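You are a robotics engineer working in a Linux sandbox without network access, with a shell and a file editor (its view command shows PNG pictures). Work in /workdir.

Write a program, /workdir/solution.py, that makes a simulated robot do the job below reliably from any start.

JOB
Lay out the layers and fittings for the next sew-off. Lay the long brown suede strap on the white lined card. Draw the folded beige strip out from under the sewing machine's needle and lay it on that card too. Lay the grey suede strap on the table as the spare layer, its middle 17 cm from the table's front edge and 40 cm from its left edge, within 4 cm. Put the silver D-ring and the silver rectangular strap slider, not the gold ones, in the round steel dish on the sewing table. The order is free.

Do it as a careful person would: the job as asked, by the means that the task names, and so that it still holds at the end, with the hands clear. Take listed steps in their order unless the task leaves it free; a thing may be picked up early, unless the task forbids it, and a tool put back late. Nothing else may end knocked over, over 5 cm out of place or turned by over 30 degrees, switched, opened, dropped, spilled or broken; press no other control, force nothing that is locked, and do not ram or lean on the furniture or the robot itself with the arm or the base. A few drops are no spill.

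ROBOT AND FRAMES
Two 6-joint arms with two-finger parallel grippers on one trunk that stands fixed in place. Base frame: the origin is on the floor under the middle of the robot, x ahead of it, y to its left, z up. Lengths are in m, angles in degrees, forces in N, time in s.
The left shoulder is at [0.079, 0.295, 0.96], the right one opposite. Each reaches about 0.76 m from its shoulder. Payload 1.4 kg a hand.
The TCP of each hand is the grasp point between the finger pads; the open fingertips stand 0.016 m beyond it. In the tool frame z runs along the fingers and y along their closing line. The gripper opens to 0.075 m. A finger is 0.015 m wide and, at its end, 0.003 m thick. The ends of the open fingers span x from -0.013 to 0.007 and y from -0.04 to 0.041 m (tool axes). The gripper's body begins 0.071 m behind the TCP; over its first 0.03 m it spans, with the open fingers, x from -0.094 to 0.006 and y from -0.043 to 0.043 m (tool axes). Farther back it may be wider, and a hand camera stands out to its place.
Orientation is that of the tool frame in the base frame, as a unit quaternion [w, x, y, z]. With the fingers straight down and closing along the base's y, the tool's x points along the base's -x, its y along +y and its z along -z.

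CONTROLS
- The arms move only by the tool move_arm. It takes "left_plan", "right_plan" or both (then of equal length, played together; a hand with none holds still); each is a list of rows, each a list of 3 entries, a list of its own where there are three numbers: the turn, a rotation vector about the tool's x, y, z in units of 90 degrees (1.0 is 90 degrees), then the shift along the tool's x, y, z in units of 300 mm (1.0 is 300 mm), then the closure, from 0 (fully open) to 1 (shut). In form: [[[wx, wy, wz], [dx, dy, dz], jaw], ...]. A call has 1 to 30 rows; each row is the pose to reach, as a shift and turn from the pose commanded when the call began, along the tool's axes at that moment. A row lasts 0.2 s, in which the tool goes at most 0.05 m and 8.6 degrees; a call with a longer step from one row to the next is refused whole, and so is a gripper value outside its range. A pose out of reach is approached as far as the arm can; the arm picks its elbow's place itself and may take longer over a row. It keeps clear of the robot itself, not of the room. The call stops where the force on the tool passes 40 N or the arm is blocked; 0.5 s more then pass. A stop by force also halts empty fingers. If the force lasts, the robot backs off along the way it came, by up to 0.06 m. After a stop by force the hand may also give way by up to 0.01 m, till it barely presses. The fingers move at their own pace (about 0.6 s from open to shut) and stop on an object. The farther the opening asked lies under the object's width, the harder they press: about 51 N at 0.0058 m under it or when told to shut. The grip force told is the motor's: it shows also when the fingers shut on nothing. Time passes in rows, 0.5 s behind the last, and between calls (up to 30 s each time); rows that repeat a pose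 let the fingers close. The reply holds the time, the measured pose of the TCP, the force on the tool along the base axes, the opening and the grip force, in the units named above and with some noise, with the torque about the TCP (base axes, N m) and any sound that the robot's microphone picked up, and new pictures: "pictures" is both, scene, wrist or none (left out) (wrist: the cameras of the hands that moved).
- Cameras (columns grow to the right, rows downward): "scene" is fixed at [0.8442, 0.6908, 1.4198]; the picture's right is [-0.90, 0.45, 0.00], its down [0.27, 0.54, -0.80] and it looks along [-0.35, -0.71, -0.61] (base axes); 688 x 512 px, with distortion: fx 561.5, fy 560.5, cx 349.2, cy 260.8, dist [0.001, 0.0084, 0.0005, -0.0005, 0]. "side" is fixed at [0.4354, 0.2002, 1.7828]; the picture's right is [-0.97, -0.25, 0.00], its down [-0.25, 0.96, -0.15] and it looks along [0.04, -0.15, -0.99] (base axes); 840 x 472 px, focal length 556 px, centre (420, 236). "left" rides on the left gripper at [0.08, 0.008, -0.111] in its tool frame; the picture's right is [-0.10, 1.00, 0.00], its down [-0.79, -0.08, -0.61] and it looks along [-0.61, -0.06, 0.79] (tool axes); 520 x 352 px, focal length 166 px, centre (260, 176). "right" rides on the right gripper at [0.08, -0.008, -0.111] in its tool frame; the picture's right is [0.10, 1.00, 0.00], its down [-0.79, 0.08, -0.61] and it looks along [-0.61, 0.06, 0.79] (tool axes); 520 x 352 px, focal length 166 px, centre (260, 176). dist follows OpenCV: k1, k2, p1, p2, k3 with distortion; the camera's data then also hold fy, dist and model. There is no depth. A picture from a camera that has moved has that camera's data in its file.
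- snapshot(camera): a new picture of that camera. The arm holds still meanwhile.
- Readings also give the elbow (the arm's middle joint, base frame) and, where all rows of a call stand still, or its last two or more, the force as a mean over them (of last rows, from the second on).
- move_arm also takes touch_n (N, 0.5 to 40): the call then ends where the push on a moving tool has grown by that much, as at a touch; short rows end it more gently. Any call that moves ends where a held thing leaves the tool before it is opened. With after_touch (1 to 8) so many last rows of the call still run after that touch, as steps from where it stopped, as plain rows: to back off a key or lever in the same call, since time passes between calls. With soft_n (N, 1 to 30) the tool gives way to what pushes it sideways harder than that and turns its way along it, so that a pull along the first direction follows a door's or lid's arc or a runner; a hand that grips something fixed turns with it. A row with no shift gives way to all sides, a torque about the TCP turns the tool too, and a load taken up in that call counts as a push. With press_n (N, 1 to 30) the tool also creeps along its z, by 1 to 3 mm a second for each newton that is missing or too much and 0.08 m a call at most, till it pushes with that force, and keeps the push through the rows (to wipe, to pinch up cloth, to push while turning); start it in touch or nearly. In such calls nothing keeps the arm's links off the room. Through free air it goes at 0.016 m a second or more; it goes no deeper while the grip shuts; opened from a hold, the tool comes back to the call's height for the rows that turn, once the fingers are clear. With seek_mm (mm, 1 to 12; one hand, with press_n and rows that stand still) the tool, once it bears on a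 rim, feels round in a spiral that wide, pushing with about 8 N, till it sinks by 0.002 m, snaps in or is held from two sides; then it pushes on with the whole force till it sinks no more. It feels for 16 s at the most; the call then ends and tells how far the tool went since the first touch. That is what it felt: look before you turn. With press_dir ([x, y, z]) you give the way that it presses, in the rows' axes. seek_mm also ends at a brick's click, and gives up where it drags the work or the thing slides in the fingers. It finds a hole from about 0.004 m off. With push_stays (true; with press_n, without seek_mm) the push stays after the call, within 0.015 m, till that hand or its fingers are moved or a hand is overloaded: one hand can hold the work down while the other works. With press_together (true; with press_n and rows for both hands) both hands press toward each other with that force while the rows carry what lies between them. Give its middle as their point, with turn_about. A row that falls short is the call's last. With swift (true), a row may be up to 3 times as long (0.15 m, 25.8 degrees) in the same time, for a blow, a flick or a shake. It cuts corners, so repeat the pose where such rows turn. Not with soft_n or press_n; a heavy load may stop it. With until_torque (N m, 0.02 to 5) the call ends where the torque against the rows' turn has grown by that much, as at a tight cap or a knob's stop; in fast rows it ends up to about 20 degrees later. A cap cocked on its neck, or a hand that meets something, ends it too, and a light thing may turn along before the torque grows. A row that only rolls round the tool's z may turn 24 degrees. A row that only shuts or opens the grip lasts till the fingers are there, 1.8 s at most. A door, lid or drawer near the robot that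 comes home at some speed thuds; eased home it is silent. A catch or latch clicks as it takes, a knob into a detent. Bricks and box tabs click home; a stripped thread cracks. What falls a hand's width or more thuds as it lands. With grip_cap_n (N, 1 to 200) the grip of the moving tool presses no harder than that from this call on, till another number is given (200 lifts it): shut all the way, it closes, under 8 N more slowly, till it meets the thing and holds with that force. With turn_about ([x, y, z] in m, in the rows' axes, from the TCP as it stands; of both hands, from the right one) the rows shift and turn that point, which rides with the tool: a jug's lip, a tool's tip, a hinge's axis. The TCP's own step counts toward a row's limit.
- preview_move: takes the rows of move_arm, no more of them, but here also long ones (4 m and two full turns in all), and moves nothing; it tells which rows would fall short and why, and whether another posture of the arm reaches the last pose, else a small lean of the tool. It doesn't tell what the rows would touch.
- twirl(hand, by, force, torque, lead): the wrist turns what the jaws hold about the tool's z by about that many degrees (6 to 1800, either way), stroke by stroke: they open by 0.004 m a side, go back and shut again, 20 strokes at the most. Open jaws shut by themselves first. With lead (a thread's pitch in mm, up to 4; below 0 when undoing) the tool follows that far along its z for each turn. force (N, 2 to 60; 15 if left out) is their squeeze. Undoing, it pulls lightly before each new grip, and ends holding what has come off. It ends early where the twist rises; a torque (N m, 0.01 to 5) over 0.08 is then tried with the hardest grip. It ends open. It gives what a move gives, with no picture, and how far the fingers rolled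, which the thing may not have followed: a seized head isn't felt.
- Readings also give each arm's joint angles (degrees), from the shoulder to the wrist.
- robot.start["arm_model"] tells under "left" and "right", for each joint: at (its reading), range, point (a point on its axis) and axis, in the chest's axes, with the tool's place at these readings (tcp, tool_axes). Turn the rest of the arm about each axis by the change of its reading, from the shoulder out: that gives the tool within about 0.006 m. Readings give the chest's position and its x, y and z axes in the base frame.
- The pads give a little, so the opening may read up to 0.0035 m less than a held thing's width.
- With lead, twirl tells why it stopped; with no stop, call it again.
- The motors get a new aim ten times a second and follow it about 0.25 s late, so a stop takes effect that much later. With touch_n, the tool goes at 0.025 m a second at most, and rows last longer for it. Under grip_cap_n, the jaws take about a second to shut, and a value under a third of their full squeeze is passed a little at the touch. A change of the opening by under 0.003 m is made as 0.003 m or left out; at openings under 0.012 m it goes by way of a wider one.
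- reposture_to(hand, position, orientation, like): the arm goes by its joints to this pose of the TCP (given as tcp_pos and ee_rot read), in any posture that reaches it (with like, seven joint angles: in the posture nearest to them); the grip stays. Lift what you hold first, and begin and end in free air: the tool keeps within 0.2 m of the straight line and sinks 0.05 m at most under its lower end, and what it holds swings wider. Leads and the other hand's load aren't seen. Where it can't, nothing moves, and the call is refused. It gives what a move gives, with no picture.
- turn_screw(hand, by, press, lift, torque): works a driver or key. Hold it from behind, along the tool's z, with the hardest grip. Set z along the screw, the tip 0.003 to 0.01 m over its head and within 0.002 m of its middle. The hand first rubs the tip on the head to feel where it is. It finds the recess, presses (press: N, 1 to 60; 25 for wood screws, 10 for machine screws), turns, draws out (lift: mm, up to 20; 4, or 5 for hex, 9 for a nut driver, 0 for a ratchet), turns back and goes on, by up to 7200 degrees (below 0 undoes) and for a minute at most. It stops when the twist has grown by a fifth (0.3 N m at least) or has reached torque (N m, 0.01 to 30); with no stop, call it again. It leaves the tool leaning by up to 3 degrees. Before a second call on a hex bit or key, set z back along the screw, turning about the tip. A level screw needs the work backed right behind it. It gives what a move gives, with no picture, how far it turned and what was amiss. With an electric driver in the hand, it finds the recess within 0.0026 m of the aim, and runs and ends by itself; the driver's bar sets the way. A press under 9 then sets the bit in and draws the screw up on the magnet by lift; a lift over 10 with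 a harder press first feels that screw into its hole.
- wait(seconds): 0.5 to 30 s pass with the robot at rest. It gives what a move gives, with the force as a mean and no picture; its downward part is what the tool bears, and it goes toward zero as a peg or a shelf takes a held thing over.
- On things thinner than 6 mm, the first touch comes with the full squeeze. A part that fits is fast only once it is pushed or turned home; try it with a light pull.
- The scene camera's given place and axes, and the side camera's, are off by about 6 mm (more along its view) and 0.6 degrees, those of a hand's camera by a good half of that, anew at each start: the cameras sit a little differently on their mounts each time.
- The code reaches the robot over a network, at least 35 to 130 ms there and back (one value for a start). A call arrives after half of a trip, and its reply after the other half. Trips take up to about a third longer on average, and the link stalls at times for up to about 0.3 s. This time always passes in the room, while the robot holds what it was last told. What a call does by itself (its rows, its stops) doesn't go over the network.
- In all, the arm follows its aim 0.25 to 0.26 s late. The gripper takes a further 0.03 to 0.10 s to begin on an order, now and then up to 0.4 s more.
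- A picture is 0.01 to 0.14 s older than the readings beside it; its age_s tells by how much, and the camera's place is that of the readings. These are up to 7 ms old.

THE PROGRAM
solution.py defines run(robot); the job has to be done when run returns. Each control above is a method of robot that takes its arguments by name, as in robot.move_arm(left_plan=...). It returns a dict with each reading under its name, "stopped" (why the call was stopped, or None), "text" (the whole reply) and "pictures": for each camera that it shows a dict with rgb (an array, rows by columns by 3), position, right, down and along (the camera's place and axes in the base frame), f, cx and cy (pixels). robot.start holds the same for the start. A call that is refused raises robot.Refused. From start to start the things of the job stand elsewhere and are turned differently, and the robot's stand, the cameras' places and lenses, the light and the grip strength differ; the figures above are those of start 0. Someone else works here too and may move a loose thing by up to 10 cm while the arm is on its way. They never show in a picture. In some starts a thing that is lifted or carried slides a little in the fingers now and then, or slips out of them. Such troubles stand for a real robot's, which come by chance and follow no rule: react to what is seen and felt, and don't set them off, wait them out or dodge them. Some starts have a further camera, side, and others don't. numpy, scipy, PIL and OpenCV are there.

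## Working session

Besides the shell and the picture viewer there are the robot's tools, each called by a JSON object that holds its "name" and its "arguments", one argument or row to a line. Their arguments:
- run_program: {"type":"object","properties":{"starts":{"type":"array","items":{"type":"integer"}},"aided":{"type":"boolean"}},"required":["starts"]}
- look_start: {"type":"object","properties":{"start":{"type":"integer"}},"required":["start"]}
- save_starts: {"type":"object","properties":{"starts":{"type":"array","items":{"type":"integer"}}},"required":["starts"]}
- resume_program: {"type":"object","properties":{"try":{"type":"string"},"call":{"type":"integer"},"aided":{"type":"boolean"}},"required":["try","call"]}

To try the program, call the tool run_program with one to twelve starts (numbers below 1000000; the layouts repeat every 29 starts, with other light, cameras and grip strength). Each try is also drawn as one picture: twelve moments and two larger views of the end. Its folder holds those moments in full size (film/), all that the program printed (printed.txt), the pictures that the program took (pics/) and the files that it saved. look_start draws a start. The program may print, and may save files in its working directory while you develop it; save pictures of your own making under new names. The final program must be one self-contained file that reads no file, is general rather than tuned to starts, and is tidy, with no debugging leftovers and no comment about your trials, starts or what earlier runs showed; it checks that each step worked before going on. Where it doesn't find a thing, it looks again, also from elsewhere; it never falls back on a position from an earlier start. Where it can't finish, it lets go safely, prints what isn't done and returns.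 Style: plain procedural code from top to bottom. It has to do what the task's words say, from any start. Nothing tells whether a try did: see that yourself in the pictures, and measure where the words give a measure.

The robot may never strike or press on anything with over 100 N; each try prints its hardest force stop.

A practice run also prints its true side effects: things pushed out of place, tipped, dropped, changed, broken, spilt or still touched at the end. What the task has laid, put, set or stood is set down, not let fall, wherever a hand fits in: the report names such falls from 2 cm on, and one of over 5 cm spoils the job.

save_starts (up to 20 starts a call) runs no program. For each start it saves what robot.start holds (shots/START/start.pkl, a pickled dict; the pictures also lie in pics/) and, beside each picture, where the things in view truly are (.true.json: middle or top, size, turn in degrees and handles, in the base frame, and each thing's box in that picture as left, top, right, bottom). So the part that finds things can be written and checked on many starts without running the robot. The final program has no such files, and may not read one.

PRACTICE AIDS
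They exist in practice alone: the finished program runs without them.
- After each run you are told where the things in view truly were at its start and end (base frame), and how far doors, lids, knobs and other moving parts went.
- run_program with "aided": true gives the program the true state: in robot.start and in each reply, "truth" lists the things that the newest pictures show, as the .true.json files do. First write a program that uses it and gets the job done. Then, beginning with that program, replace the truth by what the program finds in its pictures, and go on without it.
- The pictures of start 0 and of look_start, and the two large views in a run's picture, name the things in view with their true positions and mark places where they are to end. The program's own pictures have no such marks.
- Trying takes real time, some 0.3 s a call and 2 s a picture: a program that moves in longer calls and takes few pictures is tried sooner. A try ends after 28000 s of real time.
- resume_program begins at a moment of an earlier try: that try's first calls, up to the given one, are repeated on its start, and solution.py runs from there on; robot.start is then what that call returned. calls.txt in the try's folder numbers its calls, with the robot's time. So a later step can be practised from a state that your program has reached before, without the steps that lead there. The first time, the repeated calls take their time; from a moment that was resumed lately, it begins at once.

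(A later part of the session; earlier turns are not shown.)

```bash
cd /workdir/dev; cat p3_cal.py p4_move.py
```

```text
# ---------------------------------------------------------------- the table, and the errors of arms and cameras

def find_table(world, pictures):
    """The table's rough place: the rectangle of its size that holds most of its colour and least floor."""
    step, best = 0.01, (-np.inf, None)
    cells = tuple(int(side / step) for side in TABLE_SIZE)
    for yaw in np.arange(-80, 81, 2.5) * DEG:
        evidence = 0
        for picture in pictures:
            view = top_view(world, picture, np.array([0, 0, yaw]), (-0.1, -1.5), (1.6, 1.5), step, TABLE_Z)
            sharpness = np.minimum(1, 0.003 / pixel_size(view["camera"], view["points"]))
            floor = (view["colours"][..., 0] < -0.3) & (view["colours"][..., 1] > 0.1)
            evidence = evidence + (is_bare(view["colours"]) - 0.6 * floor - 0.02) * view["seen"] * sharpness
        sums = cv2.boxFilter(evidence, -1, cells, anchor=(0, cells[1] - 1), normalize=False, borderType=cv2.BORDER_CONSTANT)
        cell = np.unravel_index(sums[:, :80].argmax(), sums[:, :80].shape)
        if sums[cell] > best[0]:
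            best = sums[cell], np.append(view["points"][cell][:2], yaw)
    return best[1]


def outline(name):
    """Spots along a sheet's edges, or the table's front and left edge, and the inward normals there."""
    if name == TABLE:
        corners, spacing = np.array([[0.6, 0], [0, 0], [0, -1.2]]), 0.025
    else:
        corners, spacing = np.array(SIZE[name]) / 2 * [[1, 1], [-1, 1], [-1, -1], [1, -1], [1, 1]], 0.008
    spots, normals = [], []
    for start, end in zip(corners, corners[1:]):
        length = np.linalg.norm(end - start)
        along = (end - start) / length
        for distance in np.arange(0.8 * spacing, length - spacing / 2, spacing):
            spots.append(start + distance * along)
            normals.append([-along[1], along[0]])
    return np.array(spots), np.array(normals)


def sight_edges(world, picture, name, place, search):
    """The pixels at which a thing's edges show, within so many pixels of where they are expected."""
    camera, (spots, normals) = camera_of(world, picture), outline(name)
    pixels, inner, beside = (project(camera, at_height(to_base(place, spots + nudge), TABLE_Z + TOP[name]))
                             for nudge in (0, 0.001 * normals, 0.001 * normals[:, ::-1]))
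    across = (beside - pixels)[:, ::-1] * [1, -1]
    across *= (np.sign((across * (inner - pixels)).sum(1)) / (np.linalg.norm(across, axis=1) + 1e-9))[:, None]
    offsets = np.arange(-search - 2, search + 2.1, 0.5)
    colours, seen = sample_at(picture, pixels[:, None] + offsets[:, None] * across[:, None])
    wanted = COLOUR[name] * COLOUR_WEIGHT
    step = (colours[:, 8:] - colours[:, :-8]) * COLOUR_WEIGHT / np.linalg.norm(wanted)
    share = step @ wanted / np.linalg.norm(wanted)
    good = seen[:, 8:] & seen[:, :-8] & (share > 0.45) & (np.linalg.norm(step, axis=-1) < 1.2 * share)
    good &= is_bare(colours[:, 8:]) if name == TABLE else is_bare(colours[:, :-8]) & (share < 1.6)
    slope = (colours[:, 5:-3] - colours[:, 3:-5]) * COLOUR_WEIGHT @ wanted * good
    peak = np.clip(slope.argmax(1), 1, slope.shape[1] - 2)
    before, top, after = (slope[np.arange(len(peak)), peak + k] for k in (-1, 0, 1))
    offset = offsets[4 + peak] + np.clip(0.25 * (before - after) / np.minimum(before - 2 * top + after, -1e-9), -0.25, 0.25)
    found = (before > 0) & (top > 0) & (after > 0)
    return {"name": name, "spots": spots[found], "across": across[found], "pixels": (pixels + offset[:, None] * across)[found]}


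def adjust(world, pictures, sightings, tolerance):
    """Fit the errors of arms and cameras, and the places of table and sheets, to the sighted edges."""
    unknowns = [(world[name], np.array([1.0, 1.0, 3.0])) for name in (TABLE, CARD, BROWN, GREY) if name in world]
    free = 3 * len(unknowns)
    for arm in world["arms"].values():
        unknowns += [(arm["joint error"], np.full(6, 0.05)), (arm["shift"], np.full(3, 0.025))]
    unknowns += [(error, np.repeat([0.01, 0.008], 3)) for error in world["camera errors"].values()]
    spread = np.concatenate([scale for _, scale in unknowns])

    def misses(values):
        for (target, _), part in zip(unknowns, np.split(values, np.cumsum([len(scale) for _, scale in unknowns]))):
            target[:] = part
        parts = []
        for picture, edges in zip(pictures, sightings):
            camera = camera_of(world, picture)
            for edge in edges:
                points = at_height(to_base(world[edge["name"]], edge["spots"]), TABLE_Z + TOP[edge["name"]])
                parts.append(((project(camera, points) - edge["pixels"]) * edge["across"]).sum(1))
        return np.concatenate(parts)

    values = np.concatenate([target for target, _ in unknowns])
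    prior = np.diag(1 / spread ** 2)
    for scale in tolerance * np.array([4, 2, 1, 1]):
        miss = misses(values)
        jacobian = np.array([misses(values + nudge) - miss for nudge in 1e-6 * np.eye(len(values))]) / 1e-6
        weight = 0.15 / (1 + (miss / scale) ** 2)
        pull = prior[:, free:] @ values[free:]
        values = values - np.linalg.solve(jacobian * weight @ jacobian.T + prior, jacobian @ (weight * miss) + pull)
    misses(values)
    say("miss", np.median(np.abs(misses(values))).round(2)) if tolerance < 1 else 0


def measure_mount(arm, pictures):
    """How far the hand camera sits from its given place, from where the open fingertips show."""
    brightest = np.max([np.exp(picture["colours"][..., 0]) for picture in pictures], 0)
    camera = dict(pictures[0])
    rows, targets = [0.2 * np.eye(3)], [np.zeros(3)]
    for corner in TIP_CORNERS:
        low = project(camera, corner).astype(int) - 14
        window = cv2.resize(brightest[low[1]:low[1] + 29, low[0]:low[0] + 29], None, fx=4, fy=4, interpolation=cv2.INTER_CUBIC)
        _, labels = cv2.connectedComponents((window < 0.55 * np.median(window[:20])).astype(np.uint8))
        row, column = np.nonzero(labels == labels[-1, window[-1].argmin()])
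        if row.min() > 4:
            pixel = low + (np.array([column[row < row.min() + 6].mean(), row.min()]) + 0.5) / 4 - 0.5
            ray = camera["axes"] @ np.append((pixel - camera["centre"]) / camera["f"], 1)
            rows.append(np.eye(3) - np.outer(ray, ray) / (ray @ ray))
            targets.append(rows[-1] @ (corner - camera["position"]))
    arm["mount error"] = np.linalg.lstsq(np.vstack(rows), np.concatenate(targets), rcond=None)[0]


def note_best(world, name, finds, within):
    """Note the place on which most of these finds of a thing agree, from the best of them."""
    finds = [found for found in finds if found]

    def support(found):
        return found["score"] + sum(other["score"] - 0.4 for other in finds if np.linalg.norm(other["place"][:2] - found["place"][:2]) < within)

    if finds:
        world[name] = max(finds, key=support)["place"].copy()


def calibrate(world, pictures):
    """Learn the errors of arms and cameras from pictures of the table's edges, the card and the straps."""
    for hand in HANDS:
        measure_mount(world["arms"][hand], [picture for picture in pictures if picture["name"] == hand])
    found = [{name: find_sheet(world, picture, name) for name in (CARD, BROWN, GREY)} for picture in pictures]
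    for name in (CARD, BROWN, GREY):
        note_best(world, name, [finds[name] for finds in found if finds[name]["score"] > LEAST_SCORE[name]], 0.05)
    sightings = []
    for picture, finds in zip(pictures, found):
        sightings.append([sight_edges(world, picture, TABLE, world[TABLE], 22)])
        for name, find in finds.items():
            if find["score"] > 0.4 and np.linalg.norm(find["place"][:2] - world[name][:2]) < 0.09:
                place = np.append(find["place"][:2], world[name][2] + wrap(find["place"][2] - world[name][2], np.pi))
                sightings[-1].append(sight_edges(world, picture, name, place, 6))
    adjust(world, pictures, sightings, 3.0)
    for search in (7, 3):
        sightings = [[sight_edges(world, picture, name, world[name], search) for name in (TABLE, CARD, BROWN, GREY) if name in world]
                     for picture in pictures]
        adjust(world, pictures, sightings, search / 5)


# ---------------------------------------------------------------- planning poses and paths

def room_around(world, centres, radii):
    """The least distance of each pose's balls from the table, the shelf, the dish and the machine."""
    eased = centres + 0.015 * UP * (radii < 0.016)[:, None]
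    distances = [np.maximum(eased[..., 2] - TABLE_Z, -inside_table(world[TABLE], centres)),
                 box_distance(centres - SHELF[0], SHELF[1])]
    if DISH in world:
        radius = np.linalg.norm(centres[..., :2] - world[DISH][:2], axis=-1)
        distances.append(np.hypot(radius - DISH_RADIUS + 0.002, np.maximum(centres[..., 2] - TABLE_Z - DISH_HEIGHT, 0)))
    if MACHINE in world:
        local = at_height(to_local(world[MACHINE], centres), 0)
        for (low, high), heights in zip(MACHINE_BOXES, (eased, centres, centres, centres)):
            distances.append(box_distance(local + heights * UP - (low + high) / 2, (high - low) / 2))
    else:
        distances.append(np.maximum(0.3 - to_local(world[TABLE], centres)[..., 0], centres[..., 2] - 1.15))
    return (np.min(distances, 0) - radii).min(-1)


def pose_costs(world, hand, tips, tools, gap=FULL_GAP, margin=0.013):
    """How awkward each pose is: near the joints' limits or near something; infinite if it can't be taken."""
    arm = world["arms"][hand]
    joints, reached = inverse(arm, tips, tools)
    centres, radii = body_spheres(arm, joints, gap)
    own = np.linalg.norm(centres[:, :-14, None] - centres[:, None, -6:], axis=-1) - radii[:-14, None] - radii[-6:]
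    room = np.minimum(room_around(world, centres, radii), own.min((1, 2)))
    slack = np.minimum(joints - arm["range"][:, 0], arm["range"][:, 1] - joints) - np.radians([0, 0, 15, 0, 10, 0])
    costs = 100 * np.maximum(margin - room, 0) + np.maximum(1 - slack / (15 * DEG), 0).sum(1)
    return np.where(reached & (room > 0.003), costs, np.inf)


def grid_of(*values):
    return [axis.ravel() for axis in np.meshgrid(*values, indexing="ij")]


def plan_look(world, hand, spot, distance, heading, tilt):
    """Cost and pose for seeing a spot ahead of the fingertips, as near to this heading and tilt as can be."""
    swings, tilts = grid_of(np.arange(-120, 121, 15) * DEG, np.arange(-20, 51, 10) * DEG)
    tools = hand_axes(heading + swings, tilts)
    tips = spot - tools @ (CAMERA + distance * np.array([-0.29, 0, 0.957]) - TIP)
    costs = pose_costs(world, hand, tips, tools, margin=0.035) + np.abs(swings) + 2 * np.abs(tilts - tilt)
    best = costs.argmin()
    return costs[best], tips[best], tools[best]


def plan_path(world, hand, goal, height):
    """Rows of joints on the way to the goal: straight and at this height, but bent up and back round what is in the way."""
    arm, start, share = world["arms"][hand], joints_of(world, hand), np.linspace(0, 1, 41)[:, None]
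    joints = start + share * (goal - start)
    tcps, tools = forward(arm, joints)[:2]
    swept, foot = tcps + tools @ TIP, arm["point"][0, :2]
    tips = swept[0] + share * (swept[-1] - swept[0])
    radius = np.linalg.norm(tips[:, :2] - foot, axis=1, keepdims=True)
    tips[:, :2] = foot + (tips[:, :2] - foot) * np.maximum(1, min(radius[0, 0], radius[-1, 0], 0.33) / radius)
    tips[:, 2] = np.maximum(tips[:, 2], TABLE_Z + height)
    centres, radii = body_spheres(arm, joints, gap_of(world, hand), world["load"])
    margin = np.minimum(0.016, np.min(room_around(world, centres[[0, -1]], radii) - 0.001 + 0.1 * np.c_[share, 1 - share], 1))
    amounts, detours = np.arange(0, 0.2, 0.005), []
    for way in (UP, np.append(-axes_of(world[TABLE])[0], 0.7)):
        clear = room_around(world, centres + (tips - swept)[:, None] + amounts[:, None, None, None] * way, radii) > margin
        needed = (amounts[clear.argmax(0)] - np.maximum(np.linalg.norm(tips[:, None] - tips, axis=-1) - 0.015, 0)).max(1)
        if clear.any(0).all():
            detours.append(needed[:, None] * way)
    if not detours:
        raise RuntimeError("there is no clear path for the %s hand" % hand)
    detour = min(detours, key=lambda shifts: np.abs(shifts * [2, 2, 1]).max())
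    say("  detour", detour[np.abs(detour).sum(1).argmax()].round(3)) if np.abs(detour).max() > 0.04 else 0
    return np.vstack([start, inverse(arm, tips + detour, tools, joints)[0], goal])


# ---------------------------------------------------------------- moving

def tip_pose(arm, joints):
    """Where the fingertips truly are at these joint readings, and the tool's axes."""
    (tcp,), (tool,) = forward(arm, joints)[:2]
    return tcp + tool @ TIP, tool


def pose_of(world, hand):
    return tip_pose(world["arms"][hand], joints_of(world, hand))


def send(world, hand, rows, **options):
    """Play rows on one hand; tells whether it got through all of them."""
    reading = world["reading"] = world["robot"].move_arm(**{hand + "_plan": rows}, **options)
    fell_short = "out of reach" in reading["text"]
    if fell_short or reading["stopped"]:
        say("SHORT", [line for line in reading["text"].split("\n") if "out of reach" in line])
        world["command"][hand] = read_pose(world, hand)
    if reading["stopped"]:
        raise RuntimeError("the %s hand was stopped (%s)" % (hand, reading["stopped"]))
    return not fell_short


def follow(world, hand, tcps, tools, step):
    """Lead the arm's command through these read poses, easing in and out, by so much a row at most.

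    Tells whether it got through.
    """
    tcps, tools = np.vstack([world["command"][hand][0], *tcps]), np.array([world["command"][hand][1], *tools])
    turns = np.linalg.norm(turn_vector(tools[1:] @ tools[:-1].transpose(0, 2, 1)), axis=1)
    lengths = np.maximum(np.linalg.norm(np.diff(tcps, axis=0), axis=1) / step, turns / min(8 * DEG, 6 * step))
    progress = np.append(0, np.cumsum(lengths + 1e-6))
    stops = np.linspace(0, progress[-1], int(np.ceil(progress[-1] / 19)) + 1)
    for first, last in zip(stops, stops[1:]):
        phases = np.linspace(0, np.pi, int(np.ceil((last - first) * np.pi / 2)) + 1)[1:]
        marks = np.minimum(first + (last - first) * (1 - np.cos(phases)) / 2, last)
        places = np.transpose([np.interp(marks, progress, column) for column in tcps.T])
        axes = Slerp(progress, Rotation.from_matrix(tools))(marks).as_matrix()
        tcp, tool = world["command"][hand]
        spins, shifts = turn_vector(tool.T @ axes) / (90 * DEG), (places - tcp) @ tool / 0.3
        if not send(world, hand, [[spin, shift, world["jaw"][hand]] for spin, shift in zip(spins.tolist(), shifts.tolist())]):
            return False
        world["command"][hand] = places[-1], axes[-1]
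    return True


def joints_for(world, hand, tip, tool):
    (joints,), _ = inverse(world["arms"][hand], tip, tool)
    if np.linalg.norm(tip_pose(world["arms"][hand], joints)[0] - tip) > 0.01:
        raise RuntimeError("the %s hand can't reach its pose" % hand)
    return joints


def slide(world, hand, tip, tool, step=0.015):
    """Command a straight move to a pose, which ends any pressing."""
    follow(world, hand, *forward(world["arms"][hand], joints_for(world, hand, tip, tool), False)[:2], step)


def nudge(world, hand, tip, tool):
    """Add to the command what the soft joints fall short of a pose by."""
    joints = [joints_of(world, hand), joints_for(world, hand, tip, tool)]
    (tcp, wanted_tcp), (axes, wanted_axes) = forward(world["arms"][hand], joints, False)[:2]
    command = world["command"][hand]
    follow(world, hand, [command[0] + wanted_tcp - tcp], [wanted_axes @ axes.T @ command[1]], 0.015)


def settle(world, hand, tip, tool, within):
    for _ in range(4):
        now, axes = pose_of(world, hand)
        if np.linalg.norm(tip - now) < within and np.linalg.norm(turn_vector(tool @ axes.T)) < 8 * within:
            return
        nudge(world, hand, tip, tool)
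    if np.linalg.norm(tip - pose_of(world, hand)[0]) > within + 0.01:
        raise RuntimeError("the %s hand doesn't get to its pose" % hand)


def go_to(world, hand, joints, height, step):
    for _ in range(3):
        if follow(world, hand, *forward(world["arms"][hand], plan_path(world, hand, joints, height), False)[:2], step):
            return


def travel(world, hand, tip, tool, height=0.06, within=0.02):
    """Go to a pose by a clear path, with the other arm out of the way."""
    other, joints = HANDS[hand == "left"], joints_for(world, hand, tip, tool)
    if not world["parked"][other]:
        park(world, other)
    world["parked"][hand] = False
    go_to(world, hand, joints, height, 0.025 if world["load"] else 0.045)
    settle(world, hand, *tip_pose(world["arms"][hand], joints), within)


def park(world, hand):
    """Fold the arm away to its own side, well above the table."""
    go_to(world, hand, PARKED, 0.06, 0.048)
    world["parked"][hand] = True


def park_both(world):
    for hand in HANDS:
        if not world["parked"][hand]:
            attempt(park, world, hand)


def set_gap(world, hand, gap, squeeze=FULL_SQUEEZE):
    """Open or shut the fingers."""
    jaw = float(np.clip(1 - gap / FULL_GAP, 0, 1))
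    if jaw != world["jaw"][hand]:
        world["jaw"][hand] = jaw
        send(world, hand, [[[0, 0, 0], [0, 0, 0], jaw]] * 2, grip_cap_n=squeeze)


def gap_of(world, hand):
    return world["reading"][hand + "_finger_gap"]


def touch_down(world, hand, tip, tool, leeway):
    """Sink to a pose in small steps till the hand stops following, at most so far below the pose."""
    stalls, lag, height = 0, 0, pose_of(world, hand)[0][2] - tip[2]
    while height > -leeway and lag < 0.035 and (height > 0.008 or stalls < (1 if height < 0.002 else 2)):
        nudge(world, hand, tip + (height - 0.005) * UP, tool)
        before, height = height, pose_of(world, hand)[0][2] - tip[2]
        stalls, lag = stalls + 1 if before - height < 0.0012 else 0, lag + 0.005 - (before - height)
    say("touch", (pose_of(world, hand)[0] - tip).round(4), stalls, round(lag, 3))
    return height


def ease_up(world, hand, tool, rise):
    """Stop pressing, and make sure that the hand has risen this little."""
    tip = pose_of(world, hand)[0] + rise * UP
    slide(world, hand, tip, tool)
    for _ in range(4):
        if pose_of(world, hand)[0][2] < tip[2] - 0.002:
            nudge(world, hand, tip, tool)


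def back_off(world, hand, distance):
    """Draw the hand back along its fingers, or straight up where the arm can't do that."""
    tip, tool = pose_of(world, hand)
    for away in (tip - distance * tool[:, 2], tip + distance * UP, tip + distance / 3 * UP):
        if np.isfinite(pose_costs(world, hand, away[None], tool[None], gap_of(world, hand))[0]):
            return slide(world, hand, away, tool)


def wait(world, seconds):
    world["reading"] = world["robot"].wait(seconds=seconds)


def take_picture(world, camera):
    """A new picture; a hand is first given time to stop swinging."""
    if camera in HANDS:
        wait(world, 1.0)
    return develop(world, camera, world["robot"].snapshot(camera=camera)["pictures"][camera])
```

```bash
cd /workdir/dev; cat p5_plan.py; cat devwrap.py; cat build.sh
```

```text
# ---------------------------------------------------------------- choosing how to pinch and where to lay

def things_besides(world, name):
    return [other for other in SIZE if other != name and other in world]


def free_room(world, name, middles, yaw):
    """How far a thing would lie from other things and from the table's edge, with its middle at each spot."""
    grid = np.stack(np.meshgrid(np.linspace(-0.5, 0.5, 9), [-0.5, 0, 0.5]), -1).reshape(-1, 1, 2)
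    points = middles + to_base(np.array([0, 0, yaw]), grid * SIZE[name])
    distances = [footprint_distance(world, other, points) for other in things_besides(world, name)]
    return np.min([inside_table(world[TABLE], points), *distances], (0, 1))


def goal_of(world, name, aside=0.0):
    """Where a thing is to lie: its place, the height there, and how much its direction matters.

    The strip and the brown strap lie side by side along the card, or further apart by the given distance.
    """
    table = world[TABLE]
    if name in FITTINGS:
        place = np.append(world[DISH][:2] + (0.022 if name == RING else -0.022) * axes_of(table)[1], 0)
        return {"place": place, "z": TABLE_Z + DISH_FLOOR, "aligned": 0}
    if name == GREY:
        shifts = np.transpose(grid_of(*[np.arange(-3, 4) * 0.006] * 2))
        middles = to_base(table, SPARE_SPOT + shifts)
        merits = np.minimum(free_room(world, GREY, middles, table[2]), 0.012) - 0.5 * np.linalg.norm(shifts, axis=1)
        return {"place": np.append(middles[merits.argmax()], table[2]), "z": TABLE_Z, "aligned": 1}
    other = to_local(world[CARD], world.get(STRIP if name == BROWN else BROWN, table))[1]
    across = -np.copysign(np.clip(0.042 - abs(other), 0.017, 0.024) + aside, other)
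    return {"place": np.append(to_base(world[CARD], (0, across)), world[CARD][2]), "z": TABLE_Z + TOP[CARD], "aligned": 4}


def choice(choices, costs):
    return {key: values[costs.argmin()] for key, values in dict(choices, cost=costs).items()}


def pinch_choices(world, hand, name):
    """Ways to pinch a thing that lies on the table: a fitting by its sides, a layer across its width."""
    place, fitting = world[name], name in FITTINGS
    if fitting:
        turns, skews, offsets, tilts = grid_of(np.arange(4) * 90 * DEG, np.arange(-30, 31, 15) * DEG, [0.0], TILTS)
    else:
        turns, skews, offsets, tilts = grid_of([0, np.pi], np.arange(-15, 16, 15) * DEG, np.arange(-2, 3) * 0.02, TILTS)
    tools = hand_axes(place[2] + turns + skews, tilts)
    tips = at_height(to_base(place, np.c_[offsets, 0 * offsets]), TABLE_Z)
    widths = np.abs(np.c_[np.sin(turns + skews), np.cos(turns + skews)]) @ (SIZE[name] if fitting else (0.015, SIZE[name][1]))
    gaps = np.minimum(widths + 0.022, FULL_GAP)
    costs = pose_costs(world, hand, tips, tools, gaps.mean()) + 2.5 * np.abs(skews) + 20 * np.abs(offsets) + 2 * (tilts - 5 * DEG) ** 2
    swept = tips[:, :2] + (np.linspace(-0.5, 0.5, 9)[:, None] * (gaps + 0.006))[..., None] * tools[:, :2, 1]
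    costs += 100 * np.maximum(0.008 - inside_table(world[TABLE], swept).min(0), 0)
    for other in things_besides(world, name):
        if other != DISH:
            costs += np.clip(0.016 - footprint_distance(world, other, swept).min(0), 0, 0.02) * (60 if other == CARD else 150)
    return {"cost": costs, "tip": tips, "tool": tools, "tilt": tilts, "gap": gaps, "offset": offsets * np.cos(turns)}


def path_of(world, step):
    """The hand's shifts from where it pinches the strip in this step."""
    return [np.append(-drawn * axes_of(world[MACHINE])[0], lifted) for drawn, lifted in step["path"]]


def bed_choices(world, hand, step):
    """Ways to pinch the strip on the machine's bed, with the hand tilted so far that it clears the machine's head."""
    skews, tilts, depths = grid_of(np.arange(-40, 41, 5) * DEG, step["tilt"] + np.arange(-10, 17, 2) * DEG, step["depths"])
    tips = at_height(to_base(world["strip end"], np.c_[depths, 0 * depths]), world["bed level"] - 0.008 * (step is LIFT))
    tools = hand_axes(world[MACHINE][2] + skews, tilts)
    shallow = depths.max() - depths + SIZE[STRIP][1] / 2 * np.abs(np.sin(skews))
    costs = 1.5 * np.abs(skews) + (100 * shallow) ** 2 + 2 * np.abs(tilts - step["tilt"])
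    costs += pose_costs(world, hand, tips, tools, 0.062)
    costs += 0.3 * sum(pose_costs(world, hand, tips + shift, tools, 0.04) for shift in path_of(world, step))
    return {"cost": costs, "tip": tips, "tool": tools, "tilt": tilts, "gap": 0.062 + 0 * tilts, "offset": depths - SIZE[STRIP][0] / 2}


def lay_choices(world, hand, goal, offset):
    """Ways to lay a thing that is held so far ahead of its middle."""
    turns, tilts, leans = grid_of(np.arange(0, 360, 10) * DEG, TILTS, np.array([-12, 0, 12]) * DEG)
    headings = goal["place"][2] + turns
    tools = hand_axes(headings, tilts, leans)
    tips = at_height(goal["place"][:2] + offset * np.c_[np.cos(headings), np.sin(headings)], goal["z"])
    costs = pose_costs(world, hand, tips, tools, 0.03) + 4 * np.abs(leans) + goal["aligned"] * np.abs(np.sin(turns))
    return {"cost": costs, "tip": tips, "tool": tools, "tilt": tilts, "heading": headings}


def plan_lay(world, hand, goal, pinch):
    """The best way to lay what this pinch holds, keeping it as level as it lay."""
    lays = lay_choices(world, hand, goal, pinch["offset"])
    swings = np.linalg.norm(turn_vector(lays["tool"] @ pose_of(world, hand)[1].T), axis=1)
    return choice(lays, lays["cost"] + 3 * np.abs(lays["tilt"] - pinch["tilt"]) + 0.1 * swings)


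def plan_pinch(world, name, hands=HANDS, step=None):
    """The best hand and pinch, on the table or for a step on the machine's bed.

    One that can't go on to the thing's goal is taken only for want of another.
    """
    plans = []
    for hand in hands:
        pinches = bed_choices(world, hand, step) if step else pinch_choices(world, hand, name)
        lays = lay_choices(world, hand, goal_of(world, name), -0.02 if step else 0.0)
        tipped = (step is not DRAW) * np.abs(lays["tilt"] - pinches["tilt"][:, None])
        plans.append(dict(choice(pinches, pinches["cost"] + np.minimum((lays["cost"] + 3 * tipped).min(1), 8)), hand=hand))
    pinch = min(plans, key=lambda plan: plan["cost"] + 0.2 * world["parked"][plan["hand"]])
    say("pinch", name, pinch["hand"], "cost %.1f tilt %d offset %.3f" % (pinch["cost"], pinch["tilt"] / DEG, pinch["offset"]))
    if not np.isfinite(pinch["cost"]):
        raise RuntimeError("no hand can get at the %s" % name)
    return pinch


def plan_stopover(world, hand, name, pinch):
    """A way to lay a held thing on a free spot of the table, as near to both arms as can be."""
    middles = to_base(world[TABLE], np.transpose(grid_of(np.arange(0.06, 0.21, 0.02), np.arange(-1.3, -0.1, 0.03))))
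    middles = middles[free_room(world, name, middles, world[TABLE][2]) > 0.025]
    far = np.max([np.linalg.norm(middles - arm["point"][0, :2], axis=1) for arm in world["arms"].values()], 0)
    for middle in middles[far.argsort()[::3]]:
        lay = plan_lay(world, hand, {"place": np.append(middle, world[TABLE][2]), "z": TABLE_Z, "aligned": 4}, pinch)
        if lay["cost"] < 3:
            return lay
    raise RuntimeError("there is no free spot for the %s" % name)




# ======== development only
import pickle, time, traceback
DEV = {"log": [], "t0": time.time()}
np.set_printoptions(suppress=True, linewidth=200, precision=4)
def say(*a):
    print(len(DEV["log"]), *a, file=open("say.txt", "a"))
class _Spy:
    def __init__(self, robot):
        self._r = robot; self.start = robot.start; self.Refused = robot.Refused
        DEV["log"].append(("start", {}, robot.start, None))
    def __getattr__(self, name):
        def call(**k):
            r = getattr(self._r, name)(**k)
            w = DEV.get("world", {})
            snap = pickle.loads(pickle.dumps({a: b for a, b in w.items() if a not in ("robot", "reading", "pictures")})) if name == "snapshot" or r.get("stopped") else None
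            DEV["log"].append((name, k, r, snap))
            if r.get("stopped") and "as much as was asked" not in r["stopped"]: say("STOP", r["stopped"][:200])
            return r
        return call
_run = run
_print = print
def print(*a, **k):
    _print(*a, **k)
    if "file" not in k: say("PRINT", *a)
def run(robot):
    try:
        _run(_Spy(robot))
    except Exception:
        say(traceback.format_exc()); _print(traceback.format_exc()[-400:])
    finally:
        say("cpu", round(time.process_time()), "real", round(time.time() - DEV["t0"]))
        pickle.dump(DEV["log"], open("log.pkl", "wb"))
#!/bin/bash
cd /workdir/dev
cat p1_base.py p2_see.py p3_cal.py p4_move.py p5_plan.py p6_job.py "$@" devwrap.py > ../solution.py
python3 -m py_compile ../solution.py
```

```bash
cd /workdir/dev; cat p6_job.py
```

```text
# ---------------------------------------------------------------- keeping track of the things

def find(world, picture, name, near=None):
    """The thing's place and score in this picture, or None if it doesn't show clearly."""
    if name in FITTINGS:
        found = find_fittings(world, picture, near).get(name)
    else:
        found = find_dish(world, picture, near) if name == DISH else find_sheet(world, picture, name, near)
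    say("  find", picture["name"], name, found and (found["place"].round(3), round(found["score"], 2))) if near is not None else 0
    return found if found and found["score"] > LEAST_SCORE[name] else None


def update(world, picture, name, near=None):
    """Note where a thing shows near a spot or its last place; tells whether it showed."""
    near = world.get(name) if near is None else near
    found = picture and near is not None and find(world, picture, name, near)
    if found:
        world[name] = found["place"]
    return bool(found)


def by_dish(world, name, spot):
    return name in FITTINGS and DISH in world and footprint_distance(world, DISH, spot) < 0.05


def shows_in_dish(world, picture, name):
    """Whether this picture shows the fitting in the dish; notes its place if so."""
    found = update(world, picture, DISH) and find_in_dish(world, picture, name)
    say("  in dish", name, found and (found["place"].round(3), round(found["score"], 2)))
    if found and found["score"] > LEAST_SCORE_IN_DISH:
        world[name] = found["place"]
        return True
    return False


def look_at(world, spot, distance, heading, tilt=0.0, hands=HANDS):
    """A picture of a spot by the hand that gets there best, or None if none does."""
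    plans = {hand: plan_look(world, hand, spot, distance, world[TABLE][2] + heading * DEG, tilt * DEG) for hand in hands}
    hand = min(plans, key=lambda key: plans[key][0] + 0.7 * world["parked"][key])
    cost, tip, tool = plans[hand]
    if not np.isfinite(cost) or not attempt(travel, world, hand, tip, tool):
        return None
    set_gap(world, hand, FULL_GAP)
    return take_picture(world, hand)


def fixed_views(world):
    """Pictures of the fixed cameras, each taken when it is asked for, with the arms out of the way."""
    park_both(world)
    for camera in world["camera errors"]:
        yield take_picture(world, camera)


def views_of(world, spot, small=False, tilt=0):
    """Pictures of a spot, each taken when it is asked for: by the fixed cameras if they will do, then from three sides."""
    if not small:
        yield from fixed_views(world)
    for heading in (0, 50, -50):
        picture = look_at(world, spot, 0.22 if small else 0.28, heading, tilt)
        if picture:
            yield picture


def sight(world, picture, name, near):
    """Whether a picture shows the thing near this spot, on the table or in the dish; notes its place if so."""
    return by_dish(world, name, near) and shows_in_dish(world, picture, name) or update(world, picture, name, near)


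def search(world, name):
    """Look for a thing all along the table's front; forget it if it isn't there."""
    spots = to_base(world[TABLE], [(0.17, -along) for along in np.arange(0.1, 1.4, 0.17)])
    last = world.pop(name, world[TABLE])
    for count, spot in enumerate(sorted(spots, key=lambda spot: np.linalg.norm(spot - last[:2]))):
        picture = look_at(world, at_height(spot, TABLE_Z), 0.22 if name in FITTINGS else 0.28, (0, 50, -50)[count % 3])
        if sight(world, picture, name, spot):
            return
    raise RuntimeError("the %s can't be found" % name)


def note_strip_end(world, pictures):
    """Note where these pictures show the strip's end on the machine; its first place also tells where the machine stands."""
    found = find_strip_end(world, pictures)
    say("strip end", found["place"], found["score"], to_local(world[TABLE], found["place"]))
    if found["score"] > LEAST_SCORE[MACHINE]:
        world["strip end"] = found["place"]
        world.setdefault(MACHINE, found["place"])


def look_for_strip_end(world):
    """Look at the machine from several sides, or for it along the table, till the strip's end shows."""
    spots = [world[MACHINE][:2]] if MACHINE in world else to_base(world[TABLE], [(0.35, -0.75), (0.35, -0.5), (0.35, -1.0)])
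    for spot in spots:
        if "strip end" not in world:
            note_strip_end(world, list(views_of(world, at_height(spot, BED_Z), tilt=20)))


def survey(world):
    """Find the table, look over its front half with both hands, calibrate, and find the things."""
    shots = world["reading"]["pictures"]
    for names in (["scene"], shots, shots):
        pictures = [develop(world, name, shots[name]) for name in names]
        world[TABLE] = find_table(world, pictures)
    note_best(world, DISH, [find(world, picture, DISH) for picture in pictures if picture["name"] not in HANDS], 0.05)
    for hand, inward in zip(HANDS, (-1, 1)):
        foot = to_local(world[TABLE], world["arms"][hand]["point"][0])
        for back, across, distance, heading, tilt in SURVEY:
            spot = at_height(to_base(world[TABLE], (back, foot[1] + inward * across)), TABLE_Z)
            pictures.append(look_at(world, spot, distance, heading * inward, tilt, [hand]))
    pictures = [picture for picture in (*pictures, *fixed_views(world)) if picture]
    calibrate(world, pictures)
    for name in (DISH, RING, SLIDER):
        note_best(world, name, [find(world, picture, name) for picture in pictures], 0.015)
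    world["offcuts"] = find_offcuts(world, pictures)
    note_strip_end(world, pictures)
    say({name: world[name].round(3) for name in SIZE if name in world})


def is_in_place(world, name):
    """Whether a thing, where it was last seen, lies as the job asks."""
    if name not in world or DESTINATION[name] not in world:
        return False
    local = to_local(world[DESTINATION[name]], world[name])
    if name == GREY:
        return np.linalg.norm(local - SPARE_SPOT) < 0.03
    return np.linalg.norm(local / (DISH_RADIUS - 0.015 if name in FITTINGS else (0.042, 0.034))) < 1


def inspect(world, names):
    """See where these things, which lay together when last seen, are now.

    Unless they show in their places, more views are taken, and the place in the midst of all is believed.
    """
    places = {name: [] for name in names if name in world}
    if not places:
        return
    for picture in views_of(world, at_height(world[list(places)[0]], TABLE_Z), names[0] in FITTINGS):
        for name, seen in places.items():
            if sight(world, picture, name, world[name]):
                seen.insert(0, world[name])
                world[name] = min(seen, key=lambda place: np.linalg.norm((seen - place)[:, :2], axis=1).sum())
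        if all(name == CARD or seen and is_in_place(world, name) for name, seen in places.items()):
            return
    for name, seen in places.items():
        if not seen and name != CARD:
            attempt(search, world, name)


# ---------------------------------------------------------------- moving the things

def grip(world, name, pinch, leeway=0.009, squeeze=FULL_SQUEEZE):
    """Come down round the thing, shut the fingers and check that they hold it.

    Suede that buckles downward lifts the soft arm, and then hangs that far below the fingertips.
    """
    hand = pinch["hand"]
    slide(world, hand, pinch["tip"] + 0.014 * UP, pinch["tool"], 0.012)
    height = np.clip(pose_of(world, hand)[0][2] - pinch["tip"][2], 0.007, 0.014)
    settle(world, hand, pinch["tip"] + height * UP, pinch["tool"], 0.004)
    height = touch_down(world, hand, pinch["tip"], pinch["tool"], leeway)
    if height > 0.01:
        raise RuntimeError("the fingers met something beside the %s" % name)
    set_gap(world, hand, 0, squeeze)
    say("gap", gap_of(world, hand), world["reading"][hand + "_finger_force"], (pose_of(world, hand)[0] - pinch["tip"]).round(4))
    if not holds(world, hand) or squeeze == FOLD_SQUEEZE and gap_of(world, hand) < 0.003:
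        raise RuntimeError("the fingers missed the %s" % name)
    ahead = np.append(pinch["tool"][[1, 0], 1] * [1, -1], 0) @ pinch["tool"]
    radius = 0.006 if name in FITTINGS else 0.015
    spread = np.linspace(-1, 1, 7) * (SIZE[name][0] / 2 - radius) - pinch["offset"]
    world["load"] = [np.append(TIP + along * ahead + radius * UP @ pinch["tool"], radius) for along in spread]
    world["pinch"] = dict(pinch, hang=max(pose_of(world, hand)[0][2] - pinch["tip"][2] - height, 0))


def holds(world, hand):
    return world["jaw"][hand] == 1 and gap_of(world, hand) > 0.0003


def pick_up(world, name):
    """Bring a hand over the thing and look, till it lies where the pinch is planned; pinch and lift it."""
    for _ in range(5):
        pinch, planned = plan_pinch(world, name), world[name]
        hand = pinch["hand"]
        travel(world, hand, pinch["tip"] + 0.055 * UP, pinch["tool"], within=0.008)
        set_gap(world, hand, FULL_GAP)
        picture = take_picture(world, hand)
        for other in FITTINGS:
            if other != name and other in world and footprint_distance(world, other, planned) < 0.08 and not is_in_place(world, other):
                update(world, picture, other)
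        if not update(world, picture, name):
            inspect(world, [name])
        if name not in world or is_in_place(world, name):
            return
        if np.linalg.norm(world[name][:2] - planned[:2]) < 0.015:
            pinch = plan_pinch(world, name, [hand])
            travel(world, hand, pinch["tip"] + 0.04 * UP, pinch["tool"], 0.04)
            set_gap(world, hand, pinch["gap"])
            grip(world, name, pinch)
            return slide(world, hand, pinch["tip"] + 0.028 * UP, pinch["tool"])
    raise RuntimeError("the %s doesn't stay put" % name)


def draw_out(world):
    """Slide the strip by its fold out from under the needle, and let go of it there, on the machine's bed."""
    pinch, end = plan_pinch(world, STRIP, step=DRAW), world["strip end"]
    hand, tip, tool = pinch["hand"], pinch["tip"], pinch["tool"]
    travel(world, hand, tip + path_of(world, DRAW)[1], tool, 0.08, 0.006)
    set_gap(world, hand, pinch["gap"])
    del world["strip end"]
    grip(world, STRIP, pinch, squeeze=FOLD_SQUEEZE)
    tip = pose_of(world, hand)[0]
    world["bed level"] = tip[2]
    drawn = to_local(world[MACHINE], end)[0] * np.append(axes_of(world[MACHINE])[0], 0)
    for shift in path_of(world, DRAW):
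        slide(world, hand, tip - drawn + shift, tool, 0.008)
        DEV.get("tell", lambda w: 0)(world)
    settle(world, hand, tip - drawn + shift, tool, 0.003)
    if not holds(world, hand):
        raise RuntimeError("the %s slipped out of the fingers" % STRIP)
    say("drawn", gap_of(world, hand), (pose_of(world, hand)[0] - tip).round(4))
    world["strip end"], world["load"] = end + np.append((pose_of(world, hand)[0] - tip)[:2], 0), []
    set_gap(world, hand, pinch["gap"])
    DEV.get("tell", lambda w: 0)(world)
    ease_up(world, hand, tool, 0.01)


def lift_off(world):
    """Pinch the drawn strip on its flat part and lift it off the machine's bed."""
    pinch = plan_pinch(world, STRIP, [hand for hand in HANDS if not world["parked"][hand]] or HANDS, LIFT)
    hand, tip, tool = pinch["hand"], pinch["tip"], pinch["tool"]
    travel(world, hand, tip + path_of(world, LIFT)[0], tool, 0.08)
    set_gap(world, hand, pinch["gap"])
    del world["strip end"]
    DEV.get("tell", lambda w: 0)(world)
    grip(world, STRIP, pinch, leeway=0)
    world["pinch"]["hang"] = max(pose_of(world, hand)[0][2] - world["bed level"], 0)
    for shift in path_of(world, LIFT):
        DEV.get("tell", lambda w: 0)(world)
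        slide(world, hand, tip + shift, tool, 0.01)


def check_destination(world, name, cameras):
    """Look whether the dish or the card is still where it was, with these cameras till one shows it."""
    if name != GREY:
        any(update(world, take_picture(world, camera), DESTINATION[name]) for camera in cameras)


def hover(world, name, lay):
    """Carry the held thing, low, to just above where it is to be laid."""
    height = 0.045 if name in FITTINGS else 0.03 + world["pinch"]["hang"]
    travel(world, world["pinch"]["hand"], lay["tip"] + height * UP, lay["tool"], min(height, 0.04), 0.008)


def carry(world, name):
    """Carry the held thing to its goal, or to a free spot if this hand can't get there; gives the way to lay it."""
    pinch, fixed = world["pinch"], list(world["camera errors"])[::-1]
    check_destination(world, name, fixed)
    if name == BROWN:  # it comes in from the side, past the strip's curled end
        lay = plan_lay(world, pinch["hand"], goal_of(world, name, 0.03), pinch)
        if np.isfinite(lay["cost"]):
            hover(world, name, lay)
    for _ in range(4):
        goal = goal_of(world, name)
        lay = plan_lay(world, pinch["hand"], goal, pinch)
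        say("lay cost %.1f tilt %d heading %d" % (lay["cost"], lay["tilt"] / DEG, lay["heading"] / DEG))
        if not np.isfinite(lay["cost"]):
            break
        hover(world, name, lay)
        check_destination(world, name, [pinch["hand"]] + fixed)
        if np.linalg.norm(goal_of(world, name)["place"][:2] - goal["place"][:2]) < 0.006:
            return lay
    return carry_aside(world, name)


def carry_aside(world, name):
    lay = plan_stopover(world, world["pinch"]["hand"], name, world["pinch"])
    hover(world, name, lay)
    return lay


def set_down(world, name, lay):
    """Lower the held thing till it rests, and let go with the fingertips just clear, so that they drag nothing along."""
    hand, hang = world["pinch"]["hand"], world["pinch"]["hang"]
    touch_down(world, hand, lay["tip"] + hang * UP, lay["tool"], 0.005)
    ease_up(world, hand, lay["tool"], 0.003 if name in FITTINGS else max(0.003, 0.007 - hang) + 0.03 * abs(lay["tool"][2, 1]))
    if not holds(world, hand):
        raise RuntimeError("the %s slipped out of the fingers" % name)
    say("release", gap_of(world, hand), (pose_of(world, hand)[0] - lay["tip"]).round(4))
    set_gap(world, hand, gap_of(world, hand) + 0.014 if name in FITTINGS else 0.046)
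    note_dropped(world, name)
    back_off(world, hand, 0.07)


def note_dropped(world, name):
    """The held thing has left the hand; note where to look for it, unless that is on the machine."""
    tip, tool = pose_of(world, world["pinch"]["hand"])
    heading = np.arctan2(-tool[0, 1], tool[1, 1])
    middle = to_base(np.append(tip[:2], heading), (-world["pinch"]["offset"], 0))
    if name != STRIP or name in world or to_local(world[MACHINE], middle)[0] < -0.04:
        world[name] = np.append(middle, heading)
    world["load"] = []


def transfer(world, name):
    """Move one thing to its goal, unless it turns out to lie there."""
    if DESTINATION[name] not in world:
        search(world, DESTINATION[name])
    if name == STRIP and name not in world:
        look_for_strip_end(world)
    if name == STRIP and "strip end" in world:
        if to_local(world[MACHINE], world["strip end"])[0] > -0.05:
            draw_out(world)
        lift_off(world)
    else:
        if name not in world:
            search(world, name)
        if not is_in_place(world, name):
            pick_up(world, name)
    if world["load"]:
        set_down(world, name, carry(world, name))


def put_aside(world, name):
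    set_down(world, name, carry_aside(world, name))


def recover(world, name):
    """After a mishap, put down what is still held, or note where it fell, and draw the hand clear."""
    hand = world["pinch"]["hand"] if world["load"] else None
    wait(world, 1.5)
    if hand and holds(world, hand):
        attempt(put_aside, world, name)
    if world["load"] and holds(world, hand):
        tip, tool = pose_of(world, hand)
        attempt(set_down, world, name, {"tip": at_height(tip, TABLE_Z), "tool": tool})
    if world["load"]:
        note_dropped(world, name)
    for hand in HANDS:
        if not world["parked"][hand]:
            attempt(set_gap, world, hand, max(gap_of(world, hand), 0.03 if name in FITTINGS else 0.055))
            attempt(back_off, world, hand, 0.06)


def attempt(action, world, *arguments):
    """Do a step; tells whether it went without a mishap."""
    try:
        action(world, *arguments)
    except (RuntimeError, world["robot"].Refused) as mishap:
        print("Mishap: %s." % mishap)
        return False
    return True


def lay_out(world):
    """Move each thing till it is seen in its place; then look all over once more, and mend what isn't right."""
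    tries = dict.fromkeys(DESTINATION, 0)
    for _ in range(3):
        for name in DESTINATION:
            while not is_in_place(world, name) and tries[name] < 6:
                tries[name] += 1
                say("=====", name)
                if not attempt(transfer, world, name):
                    recover(world, name)
                inspect(world, [name, CARD] if DESTINATION[name] == CARD else [name])
        say("===== final")
        for names in ([STRIP, BROWN, CARD], [GREY], FITTINGS):
            inspect(world, names)
        if all(is_in_place(world, name) for name in DESTINATION):
            return


def run(robot):
    start = robot.start
    world = {"robot": robot, "reading": start, "arms": {hand: read_arm(start, hand) for hand in HANDS},
             "camera errors": {name: np.zeros(6) for name in start["pictures"] if name not in HANDS},
             "jaw": dict.fromkeys(HANDS, 0.0), "parked": dict.fromkeys(HANDS, False), "load": [], "bed level": BED_Z + 0.005}
    world["command"] = {hand: read_pose(world, hand) for hand in HANDS}
    DEV["world"] = world
    if attempt(survey, world):
        attempt(lay_out, world)
    park_both(world)
    missing = [name for name in DESTINATION if not is_in_place(world, name)]
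    print("Not done: %s." % ", ".join(missing) if missing else "All is laid out.")
```

```bash
cd /workdir/dev; python3 calls.py 023_start198 60 92; cat calls.py
```

```text
60 r 1 cmd [-2.8  0.3 -5.1] got [-2.7  0.3 -5.3] tip [ 490.1 -287.   784.5] F [-0.1, -0.5, 1.1] gap 0.0301 53.9 {} 
61 r 1 cmd [ 0.1 -0.6 -5. ] got [-2.5 -0.6 -7.7] tip [ 487.  -287.8  776.9] F [-0.3, -0.4, -0.1] gap 0.0301 53.7 {} 
62 r 1 cmd [ 3.   0.2 -4.8] got [ 2.4  0.4 -3.5] tip [ 489.3 -287.7  773.1] F [6.4, -0.3, 1.4] gap 0.0301 54.1 {} 
63 r 1 cmd [ 0.7  0.2 -4.9] got [-0.2 -0.2 -0.6] tip [ 489.3 -287.7  773.1] F [0.8, -0.4, 4.3] gap 0.0301 54.3 {} 
64 r 2 cmd [-0.8 -0.4 12. ] got [ 0.1 -0.4  1. ] tip [ 489.3 -288.5  773.8] F [-0.3, -0.5, -0.2] gap 0.0301 54.0 {} 
65 r 1 cmd [-0.   0.7  2.3] got [-0.9  0.4  0. ] tip [ 489.  -287.7  774.3] F [-0.1, -0.6, -0.8] gap 0.0301 53.8 {} 
66 r 2 cmd [0. 0. 0.] got [0.1 0.2 0.1] tip [ 489.  -287.7  774.3] F [3.3, 0.2, -0.9] gap 0.0442 0.1 {'grip_cap_n': 200} 
67 r 7 cmd [-7.3  0.7 65.3] got [-8.9  0.  62.5] tip [ 481.1 -288.   837.2] F [2.5, -0.1, -1.4] gap 0.0442 0.1 {} 
68 r 3 cmd [23.5 -2.  -0.6] got [26.4 -3.   9.2] tip [ 507.  -289.5  846. ] F [-0.6, -0.6, 0.3] gap 0.0442 0.1 {} 
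69 r 2 cmd [0. 0. 0.] got [0.2 0.2 0. ] tip [ 507.  -289.1  846. ] F [-1.0, 0.1, -0.1] gap 0.0749 0.0 {'grip_cap_n': 200} 
72 r 15 cmd [ 34.1 237.4 -23.4] got [ 27.5 237.3 -29. ] tip [530.  -57.  811.7] F [4.0, 1.1, 0.2] gap 0.0749 0.2 {} 
75 r 18 cmd [ -5.8  -1.7 -10.5] got [ -5.8  -3.3 -39.7] tip [523.1 -59.7 771.9] F [-6.7, -3.2, -2.6] gap 0.0749 0.0 {} stopped in row 10 (right hand): the force on the tool passed its limit
77 r 2 cmd [0. 0. 0.] got [-1.6 -1.1 -5.7] tip [520.9 -60.8 766.8] F [10.3, 5.2, -2.1] gap 0.0749 0.1 {'grip_cap_n': 200} 
78 r 2 cmd [-2.3 -0.8 14.3] got [ 5.1  1.9 35.3] tip [528.5 -58.2 801.7] F [-9.7, -4.3, 1.1] gap 0.0749 0.1 {} 
79 r 9 cmd [-18.    9.6  55. ] got [-17.8   9.   48. ] tip [517.6 -48.5 851.9] F [7.2, 4.9, 1.0] gap 0.0749 0.1 {} 
80 r 2 cmd [0. 0. 0.] got [0.2 0.1 0.3] tip [517.2 -48.7 851.8] F [6.8, 4.6, 1.1] gap 0.0749 0.2 {'grip_cap_n': 200} 
83 r 11 cmd [  7.1 -14.8   0.6] got [  3.2 -12.7  -5.3] tip [517.5 -56.9 845.9] F [5.4, 4.3, 0.6] gap 0.0749 0.0 {} 
86 r 27 cmd [14.9 -1.9  2. ] got [16.2 -3.   6.5] tip [530.5 -63.  850.1] F [5.5, 2.0, 1.1] gap 0.0749 0.1 {} 
89 r 19 cmd [ -3.    6.8 -13. ] got [ -2.2   3.1 -17.7] tip [529.  -59.1 834.1] F [7.1, 3.2, 0.6] gap 0.0749 0.0 {} 
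90 r 19 cmd [  0.5   9.3 -18.7] got [ -3.5   3.6 -26.2] tip [523.6 -57.2 809.3] F [-3.2, -1.9, -3.4] gap 0.0749 0.1 {} stopped in row 13 (right hand): the force on the tool passed its limit
92 r 2 cmd [0. 0. 0.] got [-1.6 -0.6 -1.5] tip [522.2 -58.  808. ] F [9.8, 4.6, -0.4] gap 0.0749 0.0 {'grip_cap_n': 200} 
from t_see import *
run=glob.glob('/workdir/runs/'+sys.argv[1]+'*')[0]; L=pickle.load(open(run+'/log.pkl','rb'))
np.set_printoptions(suppress=True,linewidth=200)
prev=L[0][2]; W=None
for i,(n,k,r,snap) in enumerate(L):
    if snap: W=snap
    if n=='move_arm':
        h='left' if 'left_plan' in k else 'right'; rows=k[h+'_plan']
        if int(sys.argv[2])<=i<=int(sys.argv[3]):
            _,R=read_pose({'reading':prev},h); d=R@np.array(rows[-1][1])*300
            W['reading']=r; tip,tool=pose_of(W,h)
            print(i,h[0],len(rows),'cmd',d.round(1),'got',((np.array(r[h+'_tcp_pos'])-prev[h+'_tcp_pos'])*1000).round(1),'tip',(tip*1000).round(1),'F',r[h+'_force'],'gap',r[h+'_finger_gap'],r[h+'_finger_force'],{a:b for a,b in k.items() if 'plan' not in a},(r['stopped'] or '')[:70])
        prev=r
```

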